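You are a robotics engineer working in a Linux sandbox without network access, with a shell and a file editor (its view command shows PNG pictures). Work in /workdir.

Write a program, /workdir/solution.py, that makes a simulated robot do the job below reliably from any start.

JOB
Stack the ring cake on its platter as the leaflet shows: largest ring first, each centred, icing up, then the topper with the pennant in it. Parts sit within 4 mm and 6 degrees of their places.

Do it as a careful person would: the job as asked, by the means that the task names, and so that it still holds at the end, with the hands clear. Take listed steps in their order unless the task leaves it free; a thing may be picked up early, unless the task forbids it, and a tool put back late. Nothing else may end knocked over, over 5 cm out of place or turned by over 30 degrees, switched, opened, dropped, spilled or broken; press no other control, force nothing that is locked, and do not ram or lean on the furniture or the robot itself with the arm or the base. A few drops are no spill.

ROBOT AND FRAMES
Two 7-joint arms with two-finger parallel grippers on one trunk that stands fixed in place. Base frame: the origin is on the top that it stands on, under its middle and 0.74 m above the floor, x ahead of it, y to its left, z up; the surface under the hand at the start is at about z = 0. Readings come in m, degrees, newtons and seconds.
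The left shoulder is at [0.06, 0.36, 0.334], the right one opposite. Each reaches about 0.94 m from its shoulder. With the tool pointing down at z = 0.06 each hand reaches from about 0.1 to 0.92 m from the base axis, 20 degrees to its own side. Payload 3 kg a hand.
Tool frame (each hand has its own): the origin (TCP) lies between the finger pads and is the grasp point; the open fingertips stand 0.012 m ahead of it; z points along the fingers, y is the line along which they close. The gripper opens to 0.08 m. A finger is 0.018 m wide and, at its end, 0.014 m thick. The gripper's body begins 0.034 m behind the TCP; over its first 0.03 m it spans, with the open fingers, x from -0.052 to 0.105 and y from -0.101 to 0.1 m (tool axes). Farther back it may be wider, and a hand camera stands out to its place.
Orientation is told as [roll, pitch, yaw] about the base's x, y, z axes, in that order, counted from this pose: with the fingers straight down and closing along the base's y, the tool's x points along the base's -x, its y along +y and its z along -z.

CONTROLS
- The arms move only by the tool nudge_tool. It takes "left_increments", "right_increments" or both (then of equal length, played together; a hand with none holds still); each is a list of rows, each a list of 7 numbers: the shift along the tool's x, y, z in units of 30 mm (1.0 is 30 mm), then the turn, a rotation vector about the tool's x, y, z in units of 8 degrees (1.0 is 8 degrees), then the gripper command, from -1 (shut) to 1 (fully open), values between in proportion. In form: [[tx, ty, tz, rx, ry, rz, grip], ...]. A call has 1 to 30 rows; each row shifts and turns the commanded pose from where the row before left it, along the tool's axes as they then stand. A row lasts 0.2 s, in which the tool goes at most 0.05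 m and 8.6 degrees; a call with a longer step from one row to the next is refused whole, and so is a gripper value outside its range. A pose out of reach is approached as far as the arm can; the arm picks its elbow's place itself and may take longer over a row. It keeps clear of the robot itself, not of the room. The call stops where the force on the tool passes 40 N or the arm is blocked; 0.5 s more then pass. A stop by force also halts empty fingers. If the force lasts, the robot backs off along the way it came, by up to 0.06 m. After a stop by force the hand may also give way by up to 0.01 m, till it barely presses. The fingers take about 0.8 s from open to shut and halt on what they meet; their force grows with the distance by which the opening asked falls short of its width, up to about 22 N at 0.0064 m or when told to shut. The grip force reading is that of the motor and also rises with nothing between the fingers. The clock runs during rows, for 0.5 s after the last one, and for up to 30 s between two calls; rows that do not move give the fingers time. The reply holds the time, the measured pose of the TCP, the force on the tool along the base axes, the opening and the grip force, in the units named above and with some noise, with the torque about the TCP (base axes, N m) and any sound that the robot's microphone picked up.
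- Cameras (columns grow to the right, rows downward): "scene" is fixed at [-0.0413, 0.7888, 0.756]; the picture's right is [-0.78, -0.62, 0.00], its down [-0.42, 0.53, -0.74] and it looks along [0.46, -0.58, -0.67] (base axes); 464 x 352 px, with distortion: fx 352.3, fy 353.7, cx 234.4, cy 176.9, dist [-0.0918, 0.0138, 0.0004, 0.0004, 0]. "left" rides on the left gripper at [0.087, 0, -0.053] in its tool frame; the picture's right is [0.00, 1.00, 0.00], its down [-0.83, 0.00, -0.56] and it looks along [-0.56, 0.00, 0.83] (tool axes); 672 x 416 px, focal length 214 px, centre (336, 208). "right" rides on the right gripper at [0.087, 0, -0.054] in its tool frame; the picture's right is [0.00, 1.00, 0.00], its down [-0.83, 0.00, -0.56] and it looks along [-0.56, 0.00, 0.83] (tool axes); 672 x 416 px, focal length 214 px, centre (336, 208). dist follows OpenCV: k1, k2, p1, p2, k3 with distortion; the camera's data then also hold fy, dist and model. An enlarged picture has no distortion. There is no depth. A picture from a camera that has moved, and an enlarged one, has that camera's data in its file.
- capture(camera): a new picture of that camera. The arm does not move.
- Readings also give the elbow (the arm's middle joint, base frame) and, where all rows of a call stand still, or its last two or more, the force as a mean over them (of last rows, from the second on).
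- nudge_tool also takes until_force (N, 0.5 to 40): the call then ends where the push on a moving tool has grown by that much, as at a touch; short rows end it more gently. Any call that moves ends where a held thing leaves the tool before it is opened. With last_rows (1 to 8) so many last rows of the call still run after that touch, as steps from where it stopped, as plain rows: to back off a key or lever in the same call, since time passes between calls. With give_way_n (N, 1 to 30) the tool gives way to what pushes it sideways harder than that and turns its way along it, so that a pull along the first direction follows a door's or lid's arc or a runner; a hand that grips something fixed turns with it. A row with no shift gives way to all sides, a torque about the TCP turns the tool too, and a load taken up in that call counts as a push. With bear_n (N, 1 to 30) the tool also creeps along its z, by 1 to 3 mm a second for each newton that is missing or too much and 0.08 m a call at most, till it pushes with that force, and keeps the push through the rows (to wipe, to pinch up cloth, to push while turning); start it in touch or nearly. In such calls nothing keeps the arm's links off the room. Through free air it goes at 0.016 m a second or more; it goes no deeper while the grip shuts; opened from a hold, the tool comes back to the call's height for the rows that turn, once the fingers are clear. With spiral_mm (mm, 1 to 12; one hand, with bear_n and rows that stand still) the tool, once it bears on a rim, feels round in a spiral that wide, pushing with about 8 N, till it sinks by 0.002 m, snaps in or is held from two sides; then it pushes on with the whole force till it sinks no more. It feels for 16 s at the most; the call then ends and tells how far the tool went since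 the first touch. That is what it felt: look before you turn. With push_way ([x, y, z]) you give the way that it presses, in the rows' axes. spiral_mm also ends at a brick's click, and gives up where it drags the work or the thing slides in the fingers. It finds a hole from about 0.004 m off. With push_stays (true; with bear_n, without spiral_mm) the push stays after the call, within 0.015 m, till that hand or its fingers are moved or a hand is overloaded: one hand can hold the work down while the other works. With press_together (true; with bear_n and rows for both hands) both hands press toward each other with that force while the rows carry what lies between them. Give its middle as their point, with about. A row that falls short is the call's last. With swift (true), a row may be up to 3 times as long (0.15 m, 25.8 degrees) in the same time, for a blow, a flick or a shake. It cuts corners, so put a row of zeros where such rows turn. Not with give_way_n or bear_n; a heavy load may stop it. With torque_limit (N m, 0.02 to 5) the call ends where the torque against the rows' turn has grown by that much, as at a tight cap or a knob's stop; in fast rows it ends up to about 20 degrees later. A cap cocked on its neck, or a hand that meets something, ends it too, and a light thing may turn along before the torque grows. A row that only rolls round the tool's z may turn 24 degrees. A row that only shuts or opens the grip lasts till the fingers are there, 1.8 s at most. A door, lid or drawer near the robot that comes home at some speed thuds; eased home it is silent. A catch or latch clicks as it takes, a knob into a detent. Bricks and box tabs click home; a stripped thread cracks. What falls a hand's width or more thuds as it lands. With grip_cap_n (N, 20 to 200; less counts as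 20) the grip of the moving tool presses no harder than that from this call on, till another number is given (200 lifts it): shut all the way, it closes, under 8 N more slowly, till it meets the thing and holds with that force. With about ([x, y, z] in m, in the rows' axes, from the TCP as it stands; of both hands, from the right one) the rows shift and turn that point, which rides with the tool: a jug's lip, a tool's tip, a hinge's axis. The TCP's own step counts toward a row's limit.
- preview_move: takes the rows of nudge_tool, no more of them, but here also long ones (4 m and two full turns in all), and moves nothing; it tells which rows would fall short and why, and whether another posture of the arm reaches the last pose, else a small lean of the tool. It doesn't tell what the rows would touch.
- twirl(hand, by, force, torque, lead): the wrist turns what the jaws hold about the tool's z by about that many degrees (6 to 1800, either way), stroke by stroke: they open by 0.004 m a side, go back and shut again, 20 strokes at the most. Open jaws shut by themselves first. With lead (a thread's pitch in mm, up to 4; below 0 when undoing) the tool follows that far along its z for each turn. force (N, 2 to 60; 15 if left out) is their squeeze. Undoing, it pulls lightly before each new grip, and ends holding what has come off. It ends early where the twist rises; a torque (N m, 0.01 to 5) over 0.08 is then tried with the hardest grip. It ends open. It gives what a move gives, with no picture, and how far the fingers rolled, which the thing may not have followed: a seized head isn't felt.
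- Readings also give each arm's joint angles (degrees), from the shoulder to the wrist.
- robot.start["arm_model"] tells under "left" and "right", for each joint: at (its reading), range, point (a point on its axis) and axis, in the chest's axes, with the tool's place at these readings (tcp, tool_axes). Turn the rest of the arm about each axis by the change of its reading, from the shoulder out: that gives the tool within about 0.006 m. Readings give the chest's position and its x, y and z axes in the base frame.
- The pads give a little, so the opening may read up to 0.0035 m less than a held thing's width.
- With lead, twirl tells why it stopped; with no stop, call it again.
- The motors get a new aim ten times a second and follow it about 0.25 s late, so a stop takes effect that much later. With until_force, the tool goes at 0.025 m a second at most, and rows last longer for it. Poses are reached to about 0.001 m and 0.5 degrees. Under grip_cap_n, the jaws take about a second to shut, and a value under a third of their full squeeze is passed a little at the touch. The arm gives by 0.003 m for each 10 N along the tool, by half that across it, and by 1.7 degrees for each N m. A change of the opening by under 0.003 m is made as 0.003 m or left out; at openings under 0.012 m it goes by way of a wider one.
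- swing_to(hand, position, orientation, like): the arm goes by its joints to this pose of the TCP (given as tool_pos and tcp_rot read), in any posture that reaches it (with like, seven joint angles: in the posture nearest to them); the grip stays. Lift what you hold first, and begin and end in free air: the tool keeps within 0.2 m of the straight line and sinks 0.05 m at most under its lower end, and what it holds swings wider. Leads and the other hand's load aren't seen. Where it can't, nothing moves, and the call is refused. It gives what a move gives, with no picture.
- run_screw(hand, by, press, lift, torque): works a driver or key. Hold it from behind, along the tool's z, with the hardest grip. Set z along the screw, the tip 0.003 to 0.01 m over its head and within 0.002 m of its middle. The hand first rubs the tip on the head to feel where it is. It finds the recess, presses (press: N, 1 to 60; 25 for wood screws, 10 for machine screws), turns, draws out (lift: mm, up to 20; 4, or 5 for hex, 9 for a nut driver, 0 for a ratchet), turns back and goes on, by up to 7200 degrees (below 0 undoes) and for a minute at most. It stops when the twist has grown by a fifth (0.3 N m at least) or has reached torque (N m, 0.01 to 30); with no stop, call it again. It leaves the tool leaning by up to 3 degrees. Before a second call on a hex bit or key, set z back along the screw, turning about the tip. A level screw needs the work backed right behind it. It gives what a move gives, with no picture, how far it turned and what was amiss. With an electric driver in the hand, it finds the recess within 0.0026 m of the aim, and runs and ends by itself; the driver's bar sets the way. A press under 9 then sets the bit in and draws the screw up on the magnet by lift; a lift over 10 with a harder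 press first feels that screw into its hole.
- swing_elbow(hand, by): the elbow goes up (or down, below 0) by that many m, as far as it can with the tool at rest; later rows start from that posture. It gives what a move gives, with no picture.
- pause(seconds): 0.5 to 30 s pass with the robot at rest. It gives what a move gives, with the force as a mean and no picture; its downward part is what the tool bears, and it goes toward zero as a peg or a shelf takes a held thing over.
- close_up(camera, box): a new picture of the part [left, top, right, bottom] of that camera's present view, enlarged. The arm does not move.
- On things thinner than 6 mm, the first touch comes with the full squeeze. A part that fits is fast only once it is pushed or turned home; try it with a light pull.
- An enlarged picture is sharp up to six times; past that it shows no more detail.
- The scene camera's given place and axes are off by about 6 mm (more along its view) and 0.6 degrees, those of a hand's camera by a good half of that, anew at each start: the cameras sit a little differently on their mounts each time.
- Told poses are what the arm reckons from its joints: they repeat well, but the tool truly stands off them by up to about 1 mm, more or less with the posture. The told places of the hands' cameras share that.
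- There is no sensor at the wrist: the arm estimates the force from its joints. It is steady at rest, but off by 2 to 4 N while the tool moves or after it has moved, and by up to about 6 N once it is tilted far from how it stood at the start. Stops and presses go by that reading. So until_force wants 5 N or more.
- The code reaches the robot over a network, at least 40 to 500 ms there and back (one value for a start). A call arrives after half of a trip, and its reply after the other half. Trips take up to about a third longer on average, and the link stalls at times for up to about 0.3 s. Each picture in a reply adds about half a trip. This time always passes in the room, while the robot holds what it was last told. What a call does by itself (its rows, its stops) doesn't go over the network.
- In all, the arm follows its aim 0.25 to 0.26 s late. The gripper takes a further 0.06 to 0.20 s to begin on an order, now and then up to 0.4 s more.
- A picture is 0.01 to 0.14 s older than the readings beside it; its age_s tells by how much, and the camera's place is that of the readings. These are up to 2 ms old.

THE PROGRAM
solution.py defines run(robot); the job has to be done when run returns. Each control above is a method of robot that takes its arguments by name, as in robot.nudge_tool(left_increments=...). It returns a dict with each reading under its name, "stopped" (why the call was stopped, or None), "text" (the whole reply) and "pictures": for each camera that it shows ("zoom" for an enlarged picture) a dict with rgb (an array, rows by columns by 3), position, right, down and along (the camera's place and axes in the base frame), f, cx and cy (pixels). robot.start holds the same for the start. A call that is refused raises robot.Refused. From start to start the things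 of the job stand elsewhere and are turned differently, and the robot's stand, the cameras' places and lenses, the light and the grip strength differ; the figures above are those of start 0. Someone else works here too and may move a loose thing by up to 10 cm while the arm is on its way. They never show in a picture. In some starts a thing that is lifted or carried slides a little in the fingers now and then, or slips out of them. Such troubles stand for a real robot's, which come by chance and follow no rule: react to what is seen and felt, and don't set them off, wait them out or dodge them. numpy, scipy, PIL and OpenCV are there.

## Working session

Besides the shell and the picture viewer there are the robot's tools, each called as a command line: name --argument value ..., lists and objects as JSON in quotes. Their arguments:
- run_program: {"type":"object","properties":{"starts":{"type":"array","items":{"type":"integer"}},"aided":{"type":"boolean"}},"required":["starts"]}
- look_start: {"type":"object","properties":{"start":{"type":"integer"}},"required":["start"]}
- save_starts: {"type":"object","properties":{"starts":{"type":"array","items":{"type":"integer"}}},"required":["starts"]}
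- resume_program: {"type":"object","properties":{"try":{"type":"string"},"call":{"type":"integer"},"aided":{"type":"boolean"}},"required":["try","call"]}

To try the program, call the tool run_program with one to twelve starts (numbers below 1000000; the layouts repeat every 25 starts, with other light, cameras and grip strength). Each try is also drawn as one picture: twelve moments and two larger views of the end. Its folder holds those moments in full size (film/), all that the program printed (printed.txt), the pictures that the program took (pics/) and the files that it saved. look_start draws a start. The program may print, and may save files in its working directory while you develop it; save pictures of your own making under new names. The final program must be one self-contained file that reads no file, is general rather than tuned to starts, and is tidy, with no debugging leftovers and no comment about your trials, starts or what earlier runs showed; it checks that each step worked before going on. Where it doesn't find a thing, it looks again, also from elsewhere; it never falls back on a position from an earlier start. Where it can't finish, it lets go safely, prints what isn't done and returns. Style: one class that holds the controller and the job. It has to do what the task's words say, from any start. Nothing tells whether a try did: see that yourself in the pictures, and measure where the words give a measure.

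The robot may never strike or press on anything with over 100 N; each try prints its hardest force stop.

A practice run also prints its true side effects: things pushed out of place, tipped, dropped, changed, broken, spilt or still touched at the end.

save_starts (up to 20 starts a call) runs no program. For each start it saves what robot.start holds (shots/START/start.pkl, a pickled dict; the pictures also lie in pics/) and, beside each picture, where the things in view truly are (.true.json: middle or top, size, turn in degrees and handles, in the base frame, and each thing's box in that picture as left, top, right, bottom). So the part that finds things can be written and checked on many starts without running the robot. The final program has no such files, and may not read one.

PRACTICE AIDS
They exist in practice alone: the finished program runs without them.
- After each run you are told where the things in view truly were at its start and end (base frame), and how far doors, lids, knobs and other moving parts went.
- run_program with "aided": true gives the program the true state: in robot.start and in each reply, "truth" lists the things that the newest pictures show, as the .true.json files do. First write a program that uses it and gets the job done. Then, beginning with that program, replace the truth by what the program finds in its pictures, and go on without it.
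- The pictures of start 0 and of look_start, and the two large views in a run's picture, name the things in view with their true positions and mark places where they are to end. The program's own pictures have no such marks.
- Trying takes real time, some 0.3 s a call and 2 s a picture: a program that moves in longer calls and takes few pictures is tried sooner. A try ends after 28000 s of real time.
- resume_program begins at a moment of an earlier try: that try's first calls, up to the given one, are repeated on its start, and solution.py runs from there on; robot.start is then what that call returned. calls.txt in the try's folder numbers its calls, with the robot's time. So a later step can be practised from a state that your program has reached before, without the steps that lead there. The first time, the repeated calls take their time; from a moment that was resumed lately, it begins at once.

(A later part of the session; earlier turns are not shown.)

```bash
cd /workdir && cmp solution.py job_v11.py && echo same && python3 -m py_compile solution.py && wc -l solution.py && grep -nE "open\(|pickle|np\.load|imread|imwrite|truth|TODO|DEBUG" solution.py; ls
```

```text
same
1345 solution.py
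__pycache__
aid1.py
an11.py
an12.py
calls.py
col.py
crop.py
d0.pkl
dev.py
dev0.py
dev2.py
dev3.py
dev4.py
dev_v1.py
e.py
e1.py
e2.py
e3.py
e4.py
ed.py
edit1.py
exp.py
exp2.py
exp3.py
exp4.py
exp5.py
exp6.py
exp7.py
exp8.py
exp9.py
fake.py
ik.py
job.py
job_old.py
job_v1.py
job_v10.py
job_v10a.py
job_v10b.py
job_v11.py
job_v11a.py
job_v11b.py
job_v2.py
job_v3.py
job_v4.py
job_v5.py
job_v6.py
job_v7.py
job_v8.py
job_v9.py
job_v9_backup.py
lay.py
m0.npy
m0.png
m1.png
m1s.png
mc.py
mc_p.txt
mc_t.txt
meas.py
meas2.py
mon.py
mont.py
off.py
pics
pv.py
rel.py
rep.sh
rep2.sh
rp.py
runs
shots
skew.py
slips.py
solution.py
solution_fallback.py
st2.sh
start0
stub.py
stub.sh
stub_resume.py
t1.py
t10.py
t11.py
t12.py
t13.py
t14.py
t15.py
t16.py
t17.py
t18.py
t19.py
t2.py
t20.py
t21.py
t22.py
t23.py
t24.py
t25.py
t26.py
t27.py
t28.py
t29.py
t3.py
t30.py
t31.py
t32.py
t33.py
t34.py
t35.py
t36.py
t37.py
t38.py
t39.pkl
t39.py
t4.py
t40.py
t41.py
t42.py
t43.py
t44.py
t45.py
t46.py
t47.py
t48.py
t5.py
t6.py
t60.py
t61.py
t62.py
t63.py
t64.py
t65.py
t66.py
t67.py
t68.py
t7.py
t70.py
t71.py
t72.py
t73.py
t74.py
t75.py
t76.py
t77.py
t8.py
t9.py
v1.png
v223.png
v228.png
v236.png
v249.png
v253.png
vis.py
vmark.png
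vrest.png
vw.py
```

```bash
cd /workdir && sed -n 1,330p solution.py
```

```text
"""Stacks a ring cake on its platter and crowns it with the topper and the pennant.

Things are found in the hands' cameras by their colours and measured by their outlines. Large rings are carried on
fingers spread in the hole, small ones in a light pinch. Each part is checked in its place before the next is taken.
Lengths are in m; a ring is named by its diameter in mm. A part's frame lies on its axis, where it bears on its seat.
"""
from itertools import product
from types import SimpleNamespace

import cv2
import numpy as np
from scipy.spatial.transform import Rotation

UP = np.array([0.0, 0.0, 1.0])
FINGERS_DOWN = np.diag([-1.0, 1.0, -1.0])
HANDS = ("right", "left")
SIDE = {"right": -1, "left": 1}
OTHER = {"right": "left", "left": "right"}
CAMERA = np.array([0.087, 0.0, -0.053])  # in the tool's frame
HEEL = np.array([0.0, 0.0, -0.207])  # the point of the tool's axis that is nearest to the wrist
WRIST_OFFSET = 0.088
TIP_AHEAD = 0.012
FINGER_HALF = 0.009
FINGER_THICK = 0.01345
SWING_HEIGHT = 0.32
SLIDE = 0.022  # so far the topper or the pennant may slide down in the fingers and still be held
SIGHT_BIAS = 0.0004  # seen at a slant, the seat seems this much farther from the camera than it is

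BOARD_HEIGHT = 0.005
RINGS = tuple(range(150, 40, -10))
PARTS = (*RINGS, "topper", "pennant")
SMALL_RINGS = (70, 60, 50)  # those that fit between the fingers
OVER_CAKE = 0.06  # a part nearer than this to the platter's axis is on or over the cake
RING_HEIGHT = 0.013
RING_WALL = 0.0168
PLATTER_HEIGHT = 0.020
TOPPER_HEIGHT = 0.031
PEG_LENGTH = 0.010
SOCKET_DEPTH = 0.026
TOPPER_RADIUS = 0.0119
FLANGE_RADIUS = 0.016
STICK_RADIUS = 0.003
KNOB = np.array([0.0, 0.0, 0.082])
FLAG_TIP = np.array([0.0, -0.041, 0.0645])

# Colour contrasts, as weights on the logarithms of red, green and blue.
WARM = np.array([1.0, 0.0, -1.0])
RED = np.array([1.0, -1.0, 0.0])
BLUE = np.array([0.0, 1.0, -1.0])
LIGHT = np.full(3, 1 / 3)
ANY = np.zeros(3)
BOARD_COLOUR = np.array([0.0, 0.20, 0.26])


def frame(position, rotation=None):
    """A pose as a 4 x 4 matrix."""
    pose = np.eye(4)
    pose[:3, 3] = position
    if rotation is not None:
        pose[:3, :3] = rotation
    return pose


def turn(vector):
    """The rotation matrix of a rotation vector."""
    return Rotation.from_rotvec(vector).as_matrix()


def facing(yaw, pitch=0.0):
    """A hand's rotation for a yaw and a pitch in degrees; a positive pitch raises its camera."""
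    return Rotation.from_euler("yz", [pitch, yaw], degrees=True).as_matrix() @ FINGERS_DOWN


def raised(pose, height):
    """A pose moved straight up."""
    return frame(height * UP) @ pose


def upright(pose):
    """Tells whether a thing stands, rather than lies."""
    return pose[2, 2] > 0.8


def sideways(pose):
    """Tells whether a hand's fingers point to the side, rather than down."""
    return pose[2, 2] > -0.7


def between(before, after):
    """The shift and the rotation vector that lead from one pose to another, in the axes of the first."""
    change = np.linalg.inv(before) @ after
    return change[:3, 3], Rotation.from_matrix(change[:3, :3]).as_rotvec()


def waypoints(path, step):
    """Fills a path with poses that are one row's shift and turn apart at the most."""
    poses = path[:1]
    for before, after in zip(path, path[1:]):
        shift, spin = between(before, after)
        count = int(np.ceil(max(np.linalg.norm(shift) / step, np.degrees(np.linalg.norm(spin)) / 8.3) - 1e-6))
        poses += [before @ frame(part * shift, turn(part * spin)) for part in np.linspace(0, 1, count + 1)[1:]]
    return poses


def place_points(pose, points):
    """Brings points from the frame of a pose into the outer frame."""
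    return points @ pose[:3, :3].T + pose[:3, 3]


def circle(radius, height, count):
    """Points on a level circle round the origin."""
    angle = np.linspace(0, 2 * np.pi, count, endpoint=False)
    return np.c_[radius * np.cos(angle), radius * np.sin(angle), np.full(count, height)]


def unit(vectors):
    """Vectors scaled to the length 1."""
    return vectors / np.maximum(np.linalg.norm(vectors, axis=-1, keepdims=True), 1e-12)


def longest_run(flags):
    """The first and last index of the longest stretch of true values."""
    changes = np.flatnonzero(np.diff(np.r_[0, flags, 0, 1, 0].astype(int))).reshape(-1, 2)
    return changes[np.diff(changes).argmax()] - [0, 1]


def rim_edge(eye, radius, height, count, side=0):
    """A level circle seen from `eye`: its points and outward normals; with `side`, its near (1) or far (-1) part."""
    points = circle(radius, height, count)
    facing_eye = np.sum(unit(points - height * UP) * unit(eye - points), axis=1)
    points = points[{0: facing_eye < 2, 1: facing_eye > 0.25, -1: facing_eye < -0.02}[side]]
    return points, unit(np.cross(points - eye, np.cross(UP, points)))


def side_edges(eye, radius, heights):
    """The two sides of an upright cylinder seen from `eye`."""
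    toward, distance = unit(eye * [1, 1, 0]), np.hypot(*eye[:2])
    if distance < 3 * radius:
        return np.zeros((0, 3)), np.zeros((0, 3))
    aside = np.cross(UP, toward) * np.sqrt(1 - (radius / distance) ** 2)
    normals = np.repeat(toward * radius / distance + [aside, -aside], len(heights), axis=0)
    return radius * normals + np.outer(np.tile(heights, 2), UP), normals


def foot_edge(eye, radius):
    """The rounded lower end of an upright stick seen from `eye`."""
    ray = unit(radius * UP - eye)
    across = unit(np.cross(ray, UP))
    normals = circle(1, 0, 32)[:, :2] @ [across, np.cross(ray, across)]
    normals = normals[normals[:, 2] < -0.05]
    return radius * (UP + normals), normals


def flag_edges(eye):
    """The two free sides of the pennant's flag seen from `eye`."""
    roots = np.repeat([[0, -0.003, 0.052], [0, -0.003, 0.0775]], 30, axis=0)
    points = roots + np.tile(np.linspace(0.1, 0.85, 30), 2)[:, None] * (FLAG_TIP - roots)
    normals = unit(np.cross(points - eye, FLAG_TIP - roots))
    return points, normals * np.sign(normals[:, 2:] * (roots - FLAG_TIP)[:, 2:])


def mid_radius(size):
    """The radius of the middle of a ring's wall; `size` is the ring's diameter in mm."""
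    return size / 2000 - RING_WALL / 2


def ring_edges(eye, size):
    """The inner and outer outline of a ring, whose wall is a rectangle with rounded corners in section."""
    middle = mid_radius(size) + 0.00025
    outward = np.tile(circle(1, 0, max(48, size * 2 // 3)), (2, 1))
    sight = np.c_[outward @ eye - middle, np.full(len(outward), eye[2] - RING_HEIGHT / 2)]
    sides, spread = np.repeat([1, -1], len(outward) // 2), np.pi / 2
    for _ in range(3):
        angle = np.arctan2(sight[:, 1], sight[:, 0]) + sides * spread
        normal = np.c_[np.cos(angle), np.sin(angle)]
        corner = np.where(normal[:, 1:] > 0, 0.0055, 0.004)
        section = np.sign(normal) * ([RING_WALL / 2 - 0.00025, RING_HEIGHT / 2] - corner) + corner * normal
        spread = np.arccos(np.minimum(np.sum(section * normal, axis=1) / np.linalg.norm(sight, axis=1), 1))
    section += [middle, RING_HEIGHT / 2]
    return section[:, :1] * outward + section[:, 1:] * UP, normal[:, :1] * outward + normal[:, 1:] * UP


def fences(board):
    """Points that mark off the leaflet behind the board and the trug, with what is in it, at the board's right end."""
    (near, right), (far, left) = board
    leaflet = [[far + 0.013 + z / 2, (left + right) / 2 + y, z, 0]
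               for y in np.arange(-0.225, 0.23, 0.015) for z in np.arange(0, 0.27, 0.015)]
    section = ((0.01, 0.02), (0.01, 0.035), (0.01, 0.05), (0.01, 0.065), (0.03, 0.07), (0.06, 0.08), (0.09, 0.085))
    trug = [[x, right - out, z, 0] for x in np.arange(near - 0.015, far + 0.03, 0.015) for out, z in section]
    return np.array(leaflet + trug)


def block(centre, width, height):
    """Points that mark off the sides and the top of a square block on the board."""
    across = np.linspace(-width / 2, width / 2, 7)
    return np.array([[centre[0] + x, centre[1] + y, BOARD_HEIGHT + z, 0] for x, y in product(across, across)
                     for z in (np.linspace(0.003, height, 3) if max(abs(x), abs(y)) > 0.49 * width else [height])])


class RingCake:
    """The controller of both arms, what they know of the table, and the job."""

    def __init__(self, robot):
        self.robot = robot
        self.readings = robot.start
        chest = np.array(robot.start["chest position"])
        self.shoulder = {h: chest + robot.start["arm_model"][h]["point"][0] for h in HANDS}
        self.aim = {h: self.tool(h) for h in HANDS}  # the commanded poses
        self.opening = {h: 0.08 for h in HANDS}  # the commanded openings
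        self.held = {h: None for h in HANDS}  # the load's name and its pose in the tool's frame
        self.working = set(HANDS)  # the hands that are not parked
        self.hand = HANDS[0]  # the hand that was last sent somewhere
        self.mount = {h: np.eye(4) for h in HANDS}  # corrections of the cameras' poses
        self.cast = {h: np.zeros(3, np.float32) for h in HANDS}  # corrections of their colours
        self.camera = {h: self.view(h, robot.start["pictures"][h]) for h in HANDS}
        self.board = None  # two opposite corners
        self.area = None  # the points of the ground grid on which things may lie
        self.fixtures = np.zeros((0, 4))
        self.things = {}  # the poses in which things were last seen
        self.home = {}  # and those in which they were first seen
        self.stack = []  # the parts that are on the platter
        self.done = 0  # how many of them were found in their places
        self.upset = False  # whether the last attempt may have disturbed the part beneath
        self.undermined = False  # whether the top ring lacks a sound bed
        self.icing_up = True  # whether it shows its icing

    # ------------------------------------------------------------------ controller

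    def tool(self, hand):
        """A hand's measured pose."""
        rotation = Rotation.from_euler("xyz", self.readings[hand + "_tcp_rot"], degrees=True)
        return frame(self.readings[hand + "_tool_pos"], rotation.as_matrix() @ FINGERS_DOWN)

    def nudge(self, hand, rows, **options):
        """Plays rows with one hand and returns why they were stopped, if they were."""
        self.readings = self.robot.nudge_tool(**{hand + "_increments": rows}, **options)
        return self.readings["stopped"]

    def move(self, hand, path, step=0.04, settle=1, **options):
        """Moves a hand through a list of poses. Fails if it meets something, falls short or loses its load."""
        for _ in range(12):
            poses = waypoints([self.aim[hand], *path], step)
            poses += poses[-1:] * settle
            rows = [np.r_[shift / 0.03, np.degrees(spin) / 8, self.opening[hand] / 0.04 - 1].tolist()
                    for shift, spin in map(between, poses, poses[1:31])]
            stopped = self.nudge(hand, rows, **options) if rows else None
            self.aim[hand], path = poses[len(rows)], poses[len(rows) + 1:]
            if stopped or np.linalg.norm((self.tool(hand) - self.aim[hand])[:3, 3]) > 0.004:
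                self.aim[hand], self.upset = self.tool(hand), True
                if "left the tool" not in str(stopped) or not self.feels_hold(hand):
                    return False
                nearest = np.linalg.norm((poses - self.aim[hand]) * [0.3, 0.3, 0.3, 1], axis=(1, 2)).argmin()
                path = poses[nearest + 1:] or poses[-1:]
            elif not path:
                return True
        return False

    def set_opening(self, hand, width):
        """Drives the fingers to an opening and returns their measured opening and force."""
        self.opening[hand] = width
        if self.nudge(hand, [[0.0] * 6 + [float(width / 0.04 - 1)]] * 2):
            self.aim[hand] = self.tool(hand)
        return self.readings[hand + "_gripper_width"], self.readings[hand + "_gripper_force"]

    def feels_hold(self, hand):
        """Tells whether something keeps the fingers from closing or from spreading."""
        pinching = self.held[hand] and self.held[hand][0] in SMALL_RINGS
        for _ in range(3):
            width, force = self.readings[hand + "_gripper_width"], self.readings[hand + "_gripper_force"]
            if (force > 0.35 and width > 0.002) or (not pinching and self.opening[hand] - width > 0.0006):
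                return True
            self.readings = self.robot.pause(seconds=0.5)
        return False

    def posture(self, hand, pose):
        """How far the wrist is from the shoulder, across the tool and in all, and the angle of the last joint."""
        outward = pose[:3, :3].T @ (place_points(pose, HEEL) - self.shoulder[hand])
        across = np.hypot(*outward[:2]) - WRIST_OFFSET
        roll = (SIDE[hand] * np.degrees(np.arctan2(-outward[1], -outward[0])) + 225) % 360 - 225
        return across, np.hypot(across, outward[2]), roll

    def grazes_cake(self, hand, pose):
        """Tells whether the wrist, which lies crosswise on the shoulder's side of the hand, comes too near the cake."""
        heel = place_points(pose, HEEL)
        aside = unit(np.cross(pose[:3, 2], heel - self.shoulder[hand]))
        wrist = heel + WRIST_OFFSET * np.cross(pose[:3, 2], aside) + np.outer(np.linspace(-0.09, 0.09, 5), aside)
        for name in self.stack:
            radius, height = (name / 2000, RING_HEIGHT) if name in RINGS else (FLANGE_RADIUS, TOPPER_HEIGHT)
            x, y, z = (wrist - self.things[name][:3, 3]).T
            if np.hypot(np.maximum(np.hypot(x, y) - radius, 0), np.maximum(z - height, 0)).min() < 0.077:
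                return True
        return False

    def ease(self, hand, pose):
        """Rates how well an arm reaches a pose: 1 with room to spare, below 0 not at all."""
        if sideways(pose):
            outward = (pose[:3, 3] - self.shoulder[hand]) * [1, 1, 0]
            aligned = unit(pose[:3, 2] * [1, 1, 0]) @ unit(turn(-0.9 * SIDE[hand] * UP) @ outward)
            return min((aligned - 0.95) / 0.05, (np.linalg.norm(outward) - 0.5) / 0.05, -2 * pose[2, 0])
        if self.grazes_cake(hand, pose):
            return -1.0
        across, span, roll = self.posture(hand, pose)
        apart = np.hypot(*(place_points(pose, HEEL) - self.shoulder[OTHER[hand]])[:2])
        near = min(across - 0.195, span - 0.222, apart - 0.235) / 0.03
        return min(near, (0.709 - span) / 0.06, (roll + 180) / 70, (95 - roll) / 50, 1.0)

    # ------------------------------------------------------------------ room

    def shape(self, name):
        """Balls (x, y, z, radius) that fill a thing, in the thing's frame."""
        if name in RINGS:
            parts = [(circle(mid_radius(name), RING_HEIGHT / 2, name // 3), RING_WALL / 2)]
        elif name == "platter":
            parts = [(circle(radius, -0.01, count), 0.01) for radius, count in ((0.08, 60), (0.05, 20), (0.02, 8))]
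        elif name == "topper":
            parts = [(circle(0.011, 0.003, 10), 0.005), (np.outer([0.001, 0.012, 0.022], UP), 0.012)]
        else:
            flag = [[0, -out, z] for z in (0.058, 0.065, 0.072) for out in np.arange(0.006, 0.04, 0.006)]
            parts = [(np.outer(np.arange(0.004, 0.082, 0.004), UP), 0.0045), (np.array(flag), 0.004)]
        return np.vstack([np.c_[points, np.full(len(points), radius)] for points, radius in parts])

    def balls(self, name, pose):
        """Balls that fill a thing in a pose."""
        shape = self.shape(name)
        return np.c_[place_points(pose, shape[:, :3]), shape[:, 3]]

    def obstacles(self, *ignored):
        """Balls that fill all that is known to stand on the table, but for the ignored things."""
        things = [self.balls(name, pose) for name, pose in self.things.items() if name not in ignored]
        return np.vstack([self.fixtures, *things])
```

```bash
cd /workdir && cat rep.sh; echo ------; cat rep2.sh; echo ------; cat meas2.py; echo ------; ls runs | tail -30
```

```text
for d in runs/$1_start*; do echo "== $d $(grep -E '^END' $d/out.txt | cut -c5-)"; grep -E "FAIL|LOST|INJECT|UNSEEN|DETOUR|SWEEP|SPOT|REFUSED|Not in|Error|would|blocked|None [0-9]" $d/out.txt | grep -v "^   !.*\(left the tool\|as was asked\)" | cut -c1-${2:-130} | head -${3:-10}; grep -E "^   held" $d/out.txt | awk '$4=="d"{split($5,a,","); if (a[3]<-2.5||a[1]*a[1]+a[2]*a[2]>6) print}' | cut -c1-80; done
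------
grep -E "CYCLE|DONE|END|FAIL|LOST|INJECT|UNSEEN|DETOUR|SWEEP|REFUSED|MOVED|Not in|icing down|Error|fetch|None [0-9]|blocked" runs/$1_start*/out.txt | grep -v "^   !.*\(left the tool\|as was asked\|thud\)" | cut -c1-${2:-150}
------
from meas import *
x=np.load('m0.npy'); m=x[:6]
def ortho(k,o,eu,ev,nu,nv,s):
    U,V=np.meshgrid(np.arange(nu)*s,np.arange(nv)*s); P=np.array(o)+U[...,None]*eu+V[...,None]*ev
    u=proj(d[k],m,P)-.5
    return cv2.remap(d[k]['rgb'],u[...,0].astype('f4'),u[...,1].astype('f4'),cv2.INTER_LINEAR)[...,::-1].copy()
def grid(im,px,l0,d0,l1,d1):
    for i in range(0,im.shape[1],px): cv2.line(im,(i,0),(i,im.shape[0]),(0,255,255),1); cv2.putText(im,'%d'%(l0+d0*i/px),(i+2,12),0,.4,(255,255,255))
    for i in range(0,im.shape[0],px): cv2.line(im,(0,i),(im.shape[1],i),(0,255,255),1); cv2.putText(im,'%d'%(l1+d1*i/px),(2,i+12),0,.4,(255,255,255))
    return im
ey,ez,ex=np.array([0,1.,0]),np.array([0,0,1.]),np.array([1.,0,0])
a=grid(ortho('low_pen',[.485,.21,.095],-ey,-ez,700,900,1e-4),100,210,-10,95,-10)
b=grid(ortho('low_top',[.485,.30,.06],-ey,-ez,500,450,1e-4),100,300,-10,60,-10)
c=grid(ortho('hi_top',[.5075,.30,.049],-ey,-ex,500,450,1e-4),25,300,-2.5,507.5,-2.5)
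e=grid(ortho('s6',[.40,.35,.025],-ey,-ex,500,450,4e-4),25,350,-10,400,-10)
f=grid(ortho('hi_pen',[.5075,.215,.025],-ey,-ex,500,450,1e-4),50,215,-5,507.5,-5)
cv2.imwrite('m0.png',np.hstack([a,np.vstack([b,c]),np.vstack([e,f])]))
------
072_start246
072_start249
072_start250
072_start251
072_start253
072_start254
072_start256
072_start257
073_start246
073_start247
073_start248
073_start249
073_start251
073_start252
073_start255
073_start257
074_start258
074_start259
074_start260
074_start261
074_start262
074_start263
074_start264
074_start265
074_start266
074_start267
074_start268
074_start269
075_start262
076_start262
```

run_program --starts '[270,271,272,273,274,275,276,277,278,279,280,281]'

```text
start 270: the program ran to its end; ended at 686 s after 430 calls; force stops 0; side effects: none; picture: runs/077_start270/film.png
truly, at the start (base frame, m): almond cake ring middle [0.44, -0.205, 0.012], turned -90.0 degrees; almond cake ring middle [0.445, -0.025, 0.012], turned -90.0 degrees; almond cake ring middle [0.45, 0.495, 0.012], turned -90.0 degrees; almond cake ring middle [0.285, 0.055, 0.012], turned -90.0 degrees; almond cake ring middle [0.31, 0.435, 0.012], turned -90.0 degrees; almond cake ring middle [0.295, -0.09, 0.012], turned -90.0 degrees; almond cake ring middle [0.29, -0.225, 0.012], turned -90.0 degrees; almond cake ring middle [0.47, 0.12, 0.012], turned -90.0 degrees; almond cake ring middle [0.465, 0.36, 0.012], turned -90.0 degrees; almond cake ring middle [0.33, 0.548, 0.012], turned -90.0 degrees; almond cake ring middle [0.44, -0.205, 0.012], turned -90.0 degrees; striped cake topper middle [0.485, 0.275, 0.029], turned -90.0 degrees; cake pennant middle [0.485, 0.19, 0.046], turned -90.0 degrees; ring cake leaflet middle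 [0.63, 0.145, 0.133], turned -90.0 degrees; cake platter middle [0.3, 0.25, 0.015], turned -90.0 degrees; yellow t-shirt middle [0.356, -0.375, 0.045], its own corners (two of the hem, then the upper outer ends) [[0.354, -0.438, 0.007], [0.351, -0.386, 0.006], [0.452, -0.319, 0.006], [0.273, -0.424, 0.006]], the middle of its top edge [0.38, -0.322, 0.021], 16% lying open
truly, at the end (base frame, m): almond cake ring middle [0.299, 0.248, 0.032], turned 10.0 degrees; almond cake ring middle [0.299, 0.25, 0.045], turned -65.0 degrees; almond cake ring middle [0.3, 0.251, 0.058], turned -140.0 degrees; almond cake ring middle [0.3, 0.249, 0.071], turned -95.0 degrees; almond cake ring middle [0.3, 0.251, 0.084], turned -139.0 degrees; almond cake ring middle [0.3, 0.249, 0.097], turned -65.0 degrees; almond cake ring middle [0.301, 0.25, 0.11], turned -80.0 degrees; almond cake ring middle [0.3, 0.251, 0.123], turned -66.0 degrees; almond cake ring middle [0.301, 0.251, 0.136], turned -112.0 degrees; almond cake ring middle [0.3, 0.251, 0.149], turned -157.0 degrees; almond cake ring middle [0.3, 0.25, 0.162], turned -81.0 degrees; striped cake topper middle [0.3, 0.25, 0.178], turned -83.0 degrees; cake pennant middle [0.301, 0.229, 0.215], turned -86.0 degrees
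The cake is stacked, with topper and pennant.

start 271: the program ran to its end; ended at 621 s after 432 calls; force stops 0; side effects: none; picture: runs/077_start271/film.png
truly, at the start (base frame, m): almond cake ring middle [0.44, -0.205, 0.012], turned -90.0 degrees; almond cake ring middle [0.445, -0.025, 0.012], turned -90.0 degrees; almond cake ring middle [0.45, 0.495, 0.012], turned -90.0 degrees; almond cake ring middle [0.285, 0.055, 0.012], turned -90.0 degrees; almond cake ring middle [0.31, 0.435, 0.012], turned -90.0 degrees; almond cake ring middle [0.295, -0.09, 0.012], turned -90.0 degrees; almond cake ring middle [0.29, -0.225, 0.012], turned -90.0 degrees; almond cake ring middle [0.47, 0.12, 0.012], turned -90.0 degrees; almond cake ring middle [0.465, 0.36, 0.012], turned -90.0 degrees; almond cake ring middle [0.33, 0.548, 0.012], turned -90.0 degrees; almond cake ring middle [0.44, -0.205, 0.012], turned -90.0 degrees; striped cake topper middle [0.485, 0.275, 0.029], turned -90.0 degrees; cake pennant middle [0.485, 0.19, 0.046], turned -90.0 degrees; ring cake leaflet middle [0.63, 0.145, 0.133], turned -90.0 degrees; cake platter middle [0.3, 0.25, 0.015], turned -90.0 degrees; yellow t-shirt middle [0.356, -0.375, 0.045], its own corners (two of the hem, then the upper outer ends) [[0.354, -0.438, 0.007], [0.351, -0.386, 0.006], [0.452, -0.319, 0.006], [0.273, -0.424, 0.006]], the middle of its top edge [0.38, -0.322, 0.021], 16% lying open
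truly, at the end (base frame, m): almond cake ring middle [0.3, 0.249, 0.032], turned 10.0 degrees; almond cake ring middle [0.3, 0.248, 0.045], turned -65.0 degrees; almond cake ring middle [0.3, 0.251, 0.058], turned -140.0 degrees; almond cake ring middle [0.3, 0.25, 0.071], turned -95.0 degrees; almond cake ring middle [0.3, 0.25, 0.084], turned -140.0 degrees; almond cake ring middle [0.3, 0.249, 0.097], turned -65.0 degrees; almond cake ring middle [0.3, 0.25, 0.11], turned -80.0 degrees; almond cake ring middle [0.3, 0.249, 0.123], turned -66.0 degrees; almond cake ring middle [0.3, 0.25, 0.136], turned -112.0 degrees; almond cake ring middle [0.299, 0.25, 0.149], turned -158.0 degrees; almond cake ring middle [0.301, 0.25, 0.162], turned -81.0 degrees; striped cake topper middle [0.3, 0.25, 0.178], turned -89.0 degrees; cake pennant middle [0.3, 0.23, 0.215], turned -90.0 degrees
The cake is stacked, with topper and pennant.

start 272: the program ran to its end; ended at 626 s after 458 calls; force stops 0; side effects: none; picture: runs/077_start272/film.png
truly, at the start (base frame, m): almond cake ring middle [0.44, -0.205, 0.012], turned -90.0 degrees; almond cake ring middle [0.445, -0.025, 0.012], turned -90.0 degrees; almond cake ring middle [0.45, 0.495, 0.012], turned -90.0 degrees; almond cake ring middle [0.285, 0.055, 0.012], turned -90.0 degrees; almond cake ring middle [0.31, 0.435, 0.012], turned -90.0 degrees; almond cake ring middle [0.295, -0.09, 0.012], turned -90.0 degrees; almond cake ring middle [0.29, -0.225, 0.012], turned -90.0 degrees; almond cake ring middle [0.47, 0.12, 0.012], turned -90.0 degrees; almond cake ring middle [0.465, 0.36, 0.012], turned -90.0 degrees; almond cake ring middle [0.33, 0.548, 0.012], turned -90.0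 degrees; almond cake ring middle [0.44, -0.205, 0.012], turned -90.0 degrees; striped cake topper middle [0.485, 0.275, 0.029], turned -90.0 degrees; cake pennant middle [0.485, 0.19, 0.046], turned -90.0 degrees; cake platter middle [0.3, 0.25, 0.015], turned -90.0 degrees; ring cake leaflet middle [0.63, 0.145, 0.133], turned -90.0 degrees; pastry board middle [0.36, 0.145, 0.013], turned -90.0 degrees
truly, at the end (base frame, m): almond cake ring middle [0.301, 0.25, 0.032], turned 10.0 degrees; almond cake ring middle [0.301, 0.25, 0.045], turned -65.0 degrees; almond cake ring middle [0.3, 0.249, 0.058], turned -140.0 degrees; almond cake ring middle [0.3, 0.25, 0.071], turned -65.0 degrees; almond cake ring middle [0.301, 0.25, 0.084], turned -140.0 degrees; almond cake ring middle [0.301, 0.25, 0.097], turned -65.0 degrees; almond cake ring middle [0.301, 0.25, 0.11], turned -80.0 degrees; almond cake ring middle [0.301, 0.25, 0.123], turned -66.0 degrees; almond cake ring middle [0.3, 0.25, 0.136], turned -111.0 degrees; almond cake ring middle [0.3, 0.25, 0.149], turned -156.0 degrees; almond cake ring middle [0.301, 0.249, 0.162], turned -55.0 degrees; striped cake topper middle [0.301, 0.249, 0.178], turned -88.0 degrees; cake pennant middle [0.301, 0.229, 0.215], turned -91.0 degrees
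The cake is stacked, with topper and pennant.

start 273: the program ran to its end; ended at 581 s after 452 calls; force stops 0; side effects: none; picture: runs/077_start273/film.png
truly, at the start (base frame, m): almond cake ring middle [0.44, -0.205, 0.012], turned -90.0 degrees; almond cake ring middle [0.445, -0.025, 0.012], turned -90.0 degrees; almond cake ring middle [0.45, 0.495, 0.012], turned -90.0 degrees; almond cake ring middle [0.285, 0.055, 0.012], turned -90.0 degrees; almond cake ring middle [0.31, 0.435, 0.012], turned -90.0 degrees; almond cake ring middle [0.295, -0.09, 0.012], turned -90.0 degrees; almond cake ring middle [0.29, -0.225, 0.012], turned -90.0 degrees; almond cake ring middle [0.47, 0.12, 0.012], turned -90.0 degrees; almond cake ring middle [0.465, 0.36, 0.012], turned -90.0 degrees; almond cake ring middle [0.33, 0.548, 0.012], turned -90.0 degrees; almond cake ring middle [0.44, -0.205, 0.012], turned -90.0 degrees; striped cake topper middle [0.485, 0.275, 0.029], turned -90.0 degrees; cake pennant middle [0.485, 0.19, 0.046], turned -90.0 degrees; ring cake leaflet middle [0.63, 0.145, 0.133], turned -90.0 degrees; pastry board middle [0.36, 0.145, 0.013], turned -90.0 degrees; cake platter middle [0.3, 0.25, 0.015], turned -90.0 degrees
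truly, at the end (base frame, m): almond cake ring middle [0.3, 0.25, 0.032], turned 10.0 degrees; almond cake ring middle [0.3, 0.249, 0.045], turned -66.0 degrees; almond cake ring middle [0.3, 0.25, 0.058], turned -141.0 degrees; almond cake ring middle [0.301, 0.25, 0.071], turned -96.0 degrees; almond cake ring middle [0.3, 0.25, 0.084], turned -141.0 degrees; almond cake ring middle [0.3, 0.25, 0.097], turned -66.0 degrees; almond cake ring middle [0.3, 0.25, 0.11], turned -80.0 degrees; almond cake ring middle [0.3, 0.25, 0.123], turned -65.0 degrees; almond cake ring middle [0.3, 0.249, 0.136], turned -110.0 degrees; almond cake ring middle [0.3, 0.249, 0.149], turned -156.0 degrees; almond cake ring middle [0.301, 0.25, 0.162], turned -52.0 degrees; striped cake topper middle [0.301, 0.25, 0.178], turned -82.0 degrees; cake pennant middle [0.301, 0.23, 0.215], turned -89.0 degrees
The cake is stacked, with topper and pennant.

start 274: the program ran to its end; ended at 633 s after 435 calls; force stops 0; side effects: none; picture: runs/077_start274/film.png
truly, at the start (base frame, m): almond cake ring middle [0.44, -0.205, 0.012], turned -90.0 degrees; almond cake ring middle [0.445, -0.025, 0.012], turned -90.0 degrees; almond cake ring middle [0.45, 0.495, 0.012], turned -90.0 degrees; almond cake ring middle [0.285, 0.055, 0.012], turned -90.0 degrees; almond cake ring middle [0.31, 0.435, 0.012], turned -90.0 degrees; almond cake ring middle [0.295, -0.09, 0.012], turned -90.0 degrees; almond cake ring middle [0.29, -0.225, 0.012], turned -90.0 degrees; almond cake ring middle [0.47, 0.12, 0.012], turned -90.0 degrees; almond cake ring middle [0.465, 0.36, 0.012], turned -90.0 degrees; almond cake ring middle [0.33, 0.548, 0.012], turned -90.0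 degrees; almond cake ring middle [0.44, -0.205, 0.012], turned -90.0 degrees; striped cake topper middle [0.485, 0.275, 0.029], turned -90.0 degrees; cake pennant middle [0.485, 0.19, 0.046], turned -90.0 degrees; ring cake leaflet middle [0.63, 0.145, 0.133], turned -90.0 degrees; cake platter middle [0.3, 0.25, 0.015], turned -90.0 degrees; pastry board middle [0.36, 0.145, 0.013], turned -90.0 degrees
truly, at the end (base frame, m): almond cake ring middle [0.299, 0.25, 0.032], turned 10.0 degrees; almond cake ring middle [0.298, 0.25, 0.045], turned -65.0 degrees; almond cake ring middle [0.3, 0.251, 0.058], turned -140.0 degrees; almond cake ring middle [0.299, 0.249, 0.071], turned -95.0 degrees; almond cake ring middle [0.3, 0.25, 0.084], turned -140.0 degrees; almond cake ring middle [0.3, 0.25, 0.097], turned -65.0 degrees; almond cake ring middle [0.299, 0.25, 0.11], turned -80.0 degrees; almond cake ring middle [0.3, 0.25, 0.123], turned -66.0 degrees; almond cake ring middle [0.3, 0.25, 0.136], turned -113.0 degrees; almond cake ring middle [0.3, 0.25, 0.149], turned -159.0 degrees; almond cake ring middle [0.3, 0.25, 0.162], turned -83.0 degrees; striped cake topper middle [0.3, 0.25, 0.178], turned -89.0 degrees; cake pennant middle [0.301, 0.229, 0.215], turned -88.0 degrees
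The cake is stacked, with topper and pennant.

start 275: the program ran to its end; ended at 568 s after 443 calls; force stops 0; side effects: none; picture: runs/077_start275/film.png
truly, at the start (base frame, m): almond cake ring middle [0.44, -0.205, 0.012], turned -90.0 degrees; almond cake ring middle [0.445, -0.025, 0.012], turned -90.0 degrees; almond cake ring middle [0.45, 0.495, 0.012], turned -90.0 degrees; almond cake ring middle [0.285, 0.055, 0.012], turned -90.0 degrees; almond cake ring middle [0.31, 0.435, 0.012], turned -90.0 degrees; almond cake ring middle [0.295, -0.09, 0.012], turned -90.0 degrees; almond cake ring middle [0.306, -0.211, 0.012], turned 1.0 degrees; almond cake ring middle [0.47, 0.12, 0.012], turned -90.0 degrees; almond cake ring middle [0.465, 0.36, 0.012], turned -90.0 degrees; almond cake ring middle [0.33, 0.548, 0.012], turned -90.0 degrees; almond cake ring middle [0.44, -0.205, 0.012], turned -90.0 degrees; striped cake topper middle [0.485, 0.275, 0.029], turned -90.0 degrees; cake pennant middle [0.485, 0.19, 0.046], turned -90.0 degrees; ring cake leaflet middle [0.63, 0.145, 0.133], turned -90.0 degrees; cake platter middle [0.3, 0.25, 0.015], turned -90.0 degrees; pastry board middle [0.36, 0.145, 0.013], turned -90.0 degrees
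truly, at the end (base frame, m): almond cake ring middle [0.3, 0.248, 0.032], turned 10.0 degrees; almond cake ring middle [0.3, 0.249, 0.045], turned -65.0 degrees; almond cake ring middle [0.3, 0.251, 0.058], turned -140.0 degrees; almond cake ring middle [0.3, 0.25, 0.071], turned -95.0 degrees; almond cake ring middle [0.3, 0.25, 0.084], turned -140.0 degrees; almond cake ring middle [0.3, 0.249, 0.097], turned -65.0 degrees; almond cake ring middle [0.3, 0.249, 0.11], turned 10.0 degrees; almond cake ring middle [0.3, 0.249, 0.123], turned -65.0 degrees; almond cake ring middle [0.3, 0.25, 0.136], turned -110.0 degrees; almond cake ring middle [0.3, 0.25, 0.149], turned -155.0 degrees; almond cake ring middle [0.301, 0.25, 0.162], turned -53.0 degrees; striped cake topper middle [0.301, 0.25, 0.178], turned -89.0 degrees; cake pennant middle [0.301, 0.23, 0.215], turned -90.0 degrees
The cake is stacked, with topper and pennant.

start 276: the program ran to its end; ended at 599 s after 434 calls; force stops 0; side effects: none; picture: runs/077_start276/film.png
truly, at the start (base frame, m): almond cake ring middle [0.44, -0.205, 0.012], turned -90.0 degrees; almond cake ring middle [0.445, -0.025, 0.012], turned -90.0 degrees; almond cake ring middle [0.45, 0.495, 0.012], turned -90.0 degrees; almond cake ring middle [0.285, 0.055, 0.012], turned -90.0 degrees; almond cake ring middle [0.31, 0.435, 0.012], turned -90.0 degrees; almond cake ring middle [0.295, -0.09, 0.012], turned -90.0 degrees; almond cake ring middle [0.47, 0.12, 0.012], turned -90.0 degrees; almond cake ring middle [0.446, 0.347, 0.012], turned -2.0 degrees; almond cake ring middle [0.33, 0.548, 0.012], turned -90.0 degrees; almond cake ring middle [0.44, -0.205, 0.012], turned -90.0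 degrees; striped cake topper middle [0.485, 0.275, 0.029], turned -90.0 degrees; cake pennant middle [0.485, 0.19, 0.046], turned -90.0 degrees; ring cake leaflet middle [0.63, 0.145, 0.133], turned -90.0 degrees; cake platter middle [0.3, 0.25, 0.015], turned -90.0 degrees; pastry board middle [0.36, 0.145, 0.013], turned -90.0 degrees
truly, at the end (base frame, m): almond cake ring middle [0.3, 0.25, 0.032], turned 10.0 degrees; almond cake ring middle [0.3, 0.25, 0.045], turned -65.0 degrees; almond cake ring middle [0.299, 0.25, 0.058], turned -140.0 degrees; almond cake ring middle [0.3, 0.25, 0.071], turned -95.0 degrees; almond cake ring middle [0.3, 0.25, 0.084], turned -139.0 degrees; almond cake ring middle [0.301, 0.25, 0.097], turned -64.0 degrees; almond cake ring middle [0.3, 0.251, 0.11], turned 41.0 degrees; almond cake ring middle [0.3, 0.251, 0.123], turned -64.0 degrees; almond cake ring middle [0.3, 0.25, 0.136], turned -19.0 degrees; almond cake ring middle [0.3, 0.25, 0.149], turned -155.0 degrees; almond cake ring middle [0.3, 0.25, 0.162], turned -51.0 degrees; striped cake topper middle [0.3, 0.25, 0.178], turned -89.0 degrees; cake pennant middle [0.3, 0.23, 0.216], turned -90.0 degrees
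The cake is stacked, with topper and pennant.

start 277: the program ran to its end; ended at 631 s after 453 calls; force stops 0; side effects: none; picture: runs/077_start277/film.png
truly, at the start (base frame, m): almond cake ring middle [0.44, -0.205, 0.012], turned -90.0 degrees; almond cake ring middle [0.445, -0.025, 0.012], turned -90.0 degrees; almond cake ring middle [0.45, 0.495, 0.012], turned -90.0 degrees; almond cake ring middle [0.285, 0.055, 0.012], turned -90.0 degrees; almond cake ring middle [0.31, 0.435, 0.012], turned -90.0 degrees; almond cake ring middle [0.295, -0.09, 0.012], turned -90.0 degrees; almond cake ring middle [0.29, -0.225, 0.012], turned -90.0 degrees; almond cake ring middle [0.47, 0.12, 0.012], turned -90.0 degrees; almond cake ring middle [0.448, 0.346, 0.012], turned 7.0 degrees; almond cake ring middle [0.33, 0.548, 0.012], turned -90.0 degrees; almond cake ring middle [0.44, -0.205, 0.012], turned -90.0 degrees; striped cake topper middle [0.485, 0.275, 0.029], turned -90.0 degrees; cake pennant middle [0.485, 0.19, 0.046], turned -90.0 degrees; ring cake leaflet middle [0.63, 0.145, 0.133], turned -90.0 degrees; pastry board middle [0.36, 0.145, 0.013], turned -90.0 degrees; cake platter middle [0.3, 0.25, 0.015], turned -90.0 degrees
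truly, at the end (base frame, m): almond cake ring middle [0.299, 0.251, 0.032], turned 10.0 degrees; almond cake ring middle [0.299, 0.25, 0.045], turned -66.0 degrees; almond cake ring middle [0.3, 0.25, 0.058], turned -141.0 degrees; almond cake ring middle [0.3, 0.251, 0.071], turned -67.0 degrees; almond cake ring middle [0.299, 0.249, 0.084], turned -142.0 degrees; almond cake ring middle [0.3, 0.25, 0.097], turned -67.0 degrees; almond cake ring middle [0.3, 0.251, 0.11], turned -81.0 degrees; almond cake ring middle [0.3, 0.251, 0.123], turned -66.0 degrees; almond cake ring middle [0.3, 0.25, 0.136], turned -21.0 degrees; almond cake ring middle [0.301, 0.25, 0.149], turned -157.0 degrees; almond cake ring middle [0.3, 0.25, 0.162], turned -81.0 degrees; striped cake topper middle [0.301, 0.249, 0.178], turned -82.0 degrees; cake pennant middle [0.301, 0.229, 0.215], turned -89.0 degrees
The cake is stacked, with topper and pennant.

start 278: the program ran to its end; ended at 788 s after 471 calls; force stops 0; side effects: none; picture: runs/077_start278/film.png
truly, at the start (base frame, m): almond cake ring middle [0.44, -0.255, 0.012], turned -90.0 degrees; almond cake ring middle [0.445, -0.075, 0.012], turned -90.0 degrees; almond cake ring middle [0.45, 0.445, 0.012], turned -90.0 degrees; almond cake ring middle [0.285, 0.005, 0.012], turned -90.0 degrees; almond cake ring middle [0.31, 0.385, 0.012], turned -90.0 degrees; almond cake ring middle [0.295, -0.14, 0.012], turned -90.0 degrees; almond cake ring middle [0.273, -0.269, 0.012], turned -35.0 degrees; almond cake ring middle [0.47, 0.07, 0.012], turned -90.0 degrees; almond cake ring middle [0.465, 0.31, 0.012], turned -90.0 degrees; almond cake ring middle [0.33, 0.498, 0.012],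 turned -90.0 degrees; almond cake ring middle [0.44, -0.255, 0.012], turned -90.0 degrees; striped cake topper middle [0.485, 0.225, 0.029], turned -90.0 degrees; cake pennant middle [0.485, 0.14, 0.046], turned -90.0 degrees; ring cake leaflet middle [0.63, 0.095, 0.133], turned -90.0 degrees; cake platter middle [0.3, 0.2, 0.015], turned -90.0 degrees; pastry board middle [0.36, 0.095, 0.013], turned -90.0 degrees
truly, at the end (base frame, m): almond cake ring middle [0.299, 0.2, 0.032], turned -30.0 degrees; almond cake ring middle [0.3, 0.2, 0.045], turned -45.0 degrees; almond cake ring middle [0.3, 0.2, 0.058], turned -120.0 degrees; almond cake ring middle [0.299, 0.2, 0.071], turned -76.0 degrees; almond cake ring middle [0.301, 0.2, 0.084], turned -120.0 degrees; almond cake ring middle [0.299, 0.199, 0.097], turned -74.0 degrees; almond cake ring middle [0.3, 0.201, 0.11], turned 1.0 degrees; almond cake ring middle [0.3, 0.2, 0.123], turned -75.0 degrees; almond cake ring middle [0.3, 0.2, 0.136], turned -121.0 degrees; almond cake ring middle [0.3, 0.2, 0.149], turned -137.0 degrees; almond cake ring middle [0.299, 0.2, 0.162], turned -29.0 degrees; striped cake topper middle [0.299, 0.201, 0.178], turned -89.0 degrees; cake pennant middle [0.3, 0.181, 0.215], turned -85.0 degrees
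The cake is stacked, with topper and pennant.

start 279: the program ran to its end; ended at 596 s after 463 calls; force stops 0; side effects: none; picture: runs/077_start279/film.png
truly, at the start (base frame, m): almond cake ring middle [0.44, -0.255, 0.012], turned -90.0 degrees; almond cake ring middle [0.445, -0.075, 0.012], turned -90.0 degrees; almond cake ring middle [0.506, 0.445, 0.012], turned 73.0 degrees; almond cake ring middle [0.285, 0.005, 0.012], turned -90.0 degrees; almond cake ring middle [0.31, 0.385, 0.012], turned -90.0 degrees; almond cake ring middle [0.295, -0.14, 0.012], turned -90.0 degrees; almond cake ring middle [0.293, -0.257, 0.012], turned -88.0 degrees; almond cake ring middle [0.47, 0.07, 0.012], turned -90.0 degrees; almond cake ring middle [0.465, 0.31, 0.012], turned -90.0 degrees; almond cake ring middle [0.33, 0.498, 0.012], turned -90.0 degrees; almond cake ring middle [0.44, -0.255, 0.012], turned -90.0 degrees; striped cake topper middle [0.485, 0.225, 0.029], turned -90.0 degrees; cake pennant middle [0.485, 0.14, 0.046], turned -90.0 degrees; ring cake leaflet middle [0.63, 0.095, 0.133], turned -90.0 degrees; cake platter middle [0.3, 0.2, 0.015], turned -90.0 degrees; pastry board middle [0.36, 0.095, 0.013], turned -90.0 degrees
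truly, at the end (base frame, m): almond cake ring middle [0.299, 0.2, 0.032], turned -30.0 degrees; almond cake ring middle [0.3, 0.2, 0.045], turned -45.0 degrees; almond cake ring middle [0.3, 0.2, 0.058], turned 30.0 degrees; almond cake ring middle [0.299, 0.199, 0.071], turned -75.0 degrees; almond cake ring middle [0.3, 0.2, 0.084], turned -121.0 degrees; almond cake ring middle [0.299, 0.199, 0.097], turned -76.0 degrees; almond cake ring middle [0.299, 0.2, 0.11], turned -61.0 degrees; almond cake ring middle [0.299, 0.201, 0.123], turned -76.0 degrees; almond cake ring middle [0.3, 0.2, 0.136], turned -121.0 degrees; almond cake ring middle [0.301, 0.2, 0.149], turned -137.0 degrees; almond cake ring middle [0.299, 0.2, 0.162], turned -32.0 degrees; striped cake topper middle [0.299, 0.2, 0.178], turned -82.0 degrees; cake pennant middle [0.3, 0.179, 0.215], turned -86.0 degrees
The cake is stacked, with topper and pennant.

start 280: the program ran to its end; ended at 569 s after 437 calls; force stops 0; side effects: none; picture: runs/077_start280/film.png
truly, at the start (base frame, m): almond cake ring middle [0.44, -0.205, 0.012], turned -90.0 degrees; almond cake ring middle [0.445, -0.025, 0.012], turned -90.0 degrees; almond cake ring middle [0.45, 0.495, 0.012], turned -90.0 degrees; almond cake ring middle [0.285, 0.055, 0.012], turned -90.0 degrees; almond cake ring middle [0.31, 0.435, 0.012], turned -90.0 degrees; almond cake ring middle [0.295, -0.09, 0.012], turned -90.0 degrees; almond cake ring middle [0.29, -0.225, 0.012], turned -90.0 degrees; almond cake ring middle [0.47, 0.12, 0.012], turned -90.0 degrees; almond cake ring middle [0.457, 0.351, 0.012], turned 117.0 degrees; almond cake ring middle [0.314, 0.541, 0.012], turned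 102.0 degrees; almond cake ring middle [0.44, -0.205, 0.012], turned -90.0 degrees; striped cake topper middle [0.485, 0.275, 0.029], turned -90.0 degrees; cake pennant middle [0.485, 0.19, 0.046], turned -90.0 degrees; ring cake leaflet middle [0.63, 0.145, 0.133], turned -90.0 degrees; pastry board middle [0.36, 0.145, 0.013], turned -90.0 degrees; yellow t-shirt middle [0.356, -0.375, 0.045], its own corners (two of the hem, then the upper outer ends) [[0.354, -0.438, 0.007], [0.351, -0.386, 0.006], [0.452, -0.319, 0.006], [0.273, -0.424, 0.006]], the middle of its top edge [0.38, -0.322, 0.021], 16% lying open
truly, at the end (base frame, m): almond cake ring middle [0.3, 0.248, 0.032], turned 10.0 degrees; almond cake ring middle [0.3, 0.249, 0.045], turned -65.0 degrees; almond cake ring middle [0.3, 0.25, 0.058], turned -140.0 degrees; almond cake ring middle [0.3, 0.25, 0.071], turned -95.0 degrees; almond cake ring middle [0.3, 0.25, 0.084], turned -140.0 degrees; almond cake ring middle [0.301, 0.249, 0.097], turned -65.0 degrees; almond cake ring middle [0.3, 0.249, 0.11], turned -80.0 degrees; almond cake ring middle [0.3, 0.25, 0.123], turned -64.0 degrees; almond cake ring middle [0.3, 0.251, 0.136], turned 100.0 degrees; almond cake ring middle [0.299, 0.251, 0.149], turned 54.0 degrees; almond cake ring middle [0.3, 0.25, 0.162], turned -51.0 degrees; striped cake topper middle [0.3, 0.25, 0.178], turned -83.0 degrees; cake pennant middle [0.3, 0.23, 0.215], turned -90.0 degrees
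The cake is stacked, with topper and pennant.

start 281: the program ran to its end; ended at 767 s after 455 calls; force stops 0; side effects: none; picture: runs/077_start281/film.png
truly, at the start (base frame, m): almond cake ring middle [0.44, -0.205, 0.012], turned -90.0 degrees; almond cake ring middle [0.445, -0.025, 0.012], turned -90.0 degrees; almond cake ring middle [0.45, 0.495, 0.012], turned -90.0 degrees; almond cake ring middle [0.285, 0.055, 0.012], turned -90.0 degrees; almond cake ring middle [0.31, 0.435, 0.012], turned -90.0 degrees; almond cake ring middle [0.295, -0.09, 0.012], turned -90.0 degrees; almond cake ring middle [0.29, -0.225, 0.012], turned -90.0 degrees; almond cake ring middle [0.47, 0.12, 0.012], turned -90.0 degrees; almond cake ring middle [0.465, 0.36, 0.012], turned -90.0 degrees; almond cake ring middle [0.33, 0.548, 0.012], turned -90.0 degrees; almond cake ring middle [0.44, -0.205, 0.012], turned -90.0 degrees; striped cake topper middle [0.485, 0.275, 0.029], turned -90.0 degrees; cake pennant middle [0.485, 0.19, 0.046], turned -90.0 degrees; ring cake leaflet middle [0.635, 0.153, 0.133], turned -90.0 degrees; cake platter middle [0.3, 0.25, 0.015], turned -90.0 degrees; pastry board middle [0.36, 0.145, 0.013], turned -90.0 degrees
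truly, at the end (base frame, m): almond cake ring middle [0.3, 0.249, 0.032], turned 10.0 degrees; almond cake ring middle [0.3, 0.248, 0.045], turned -65.0 degrees; almond cake ring middle [0.299, 0.25, 0.058], turned -140.0 degrees; almond cake ring middle [0.301, 0.25, 0.071], turned -95.0 degrees; almond cake ring middle [0.3, 0.25, 0.084], turned -138.0 degrees; almond cake ring middle [0.301, 0.249, 0.097], turned -64.0 degrees; almond cake ring middle [0.301, 0.25, 0.11], turned -79.0 degrees; almond cake ring middle [0.3, 0.25, 0.123], turned -65.0 degrees; almond cake ring middle [0.3, 0.25, 0.136], turned -110.0 degrees; almond cake ring middle [0.3, 0.25, 0.149], turned -156.0 degrees; almond cake ring middle [0.301, 0.25, 0.162], turned -51.0 degrees; striped cake topper middle [0.3, 0.251, 0.178], turned -85.0 degrees; cake pennant middle [0.301, 0.23, 0.215], turned -88.0 degrees
The cake is stacked, with topper and pennant.
```

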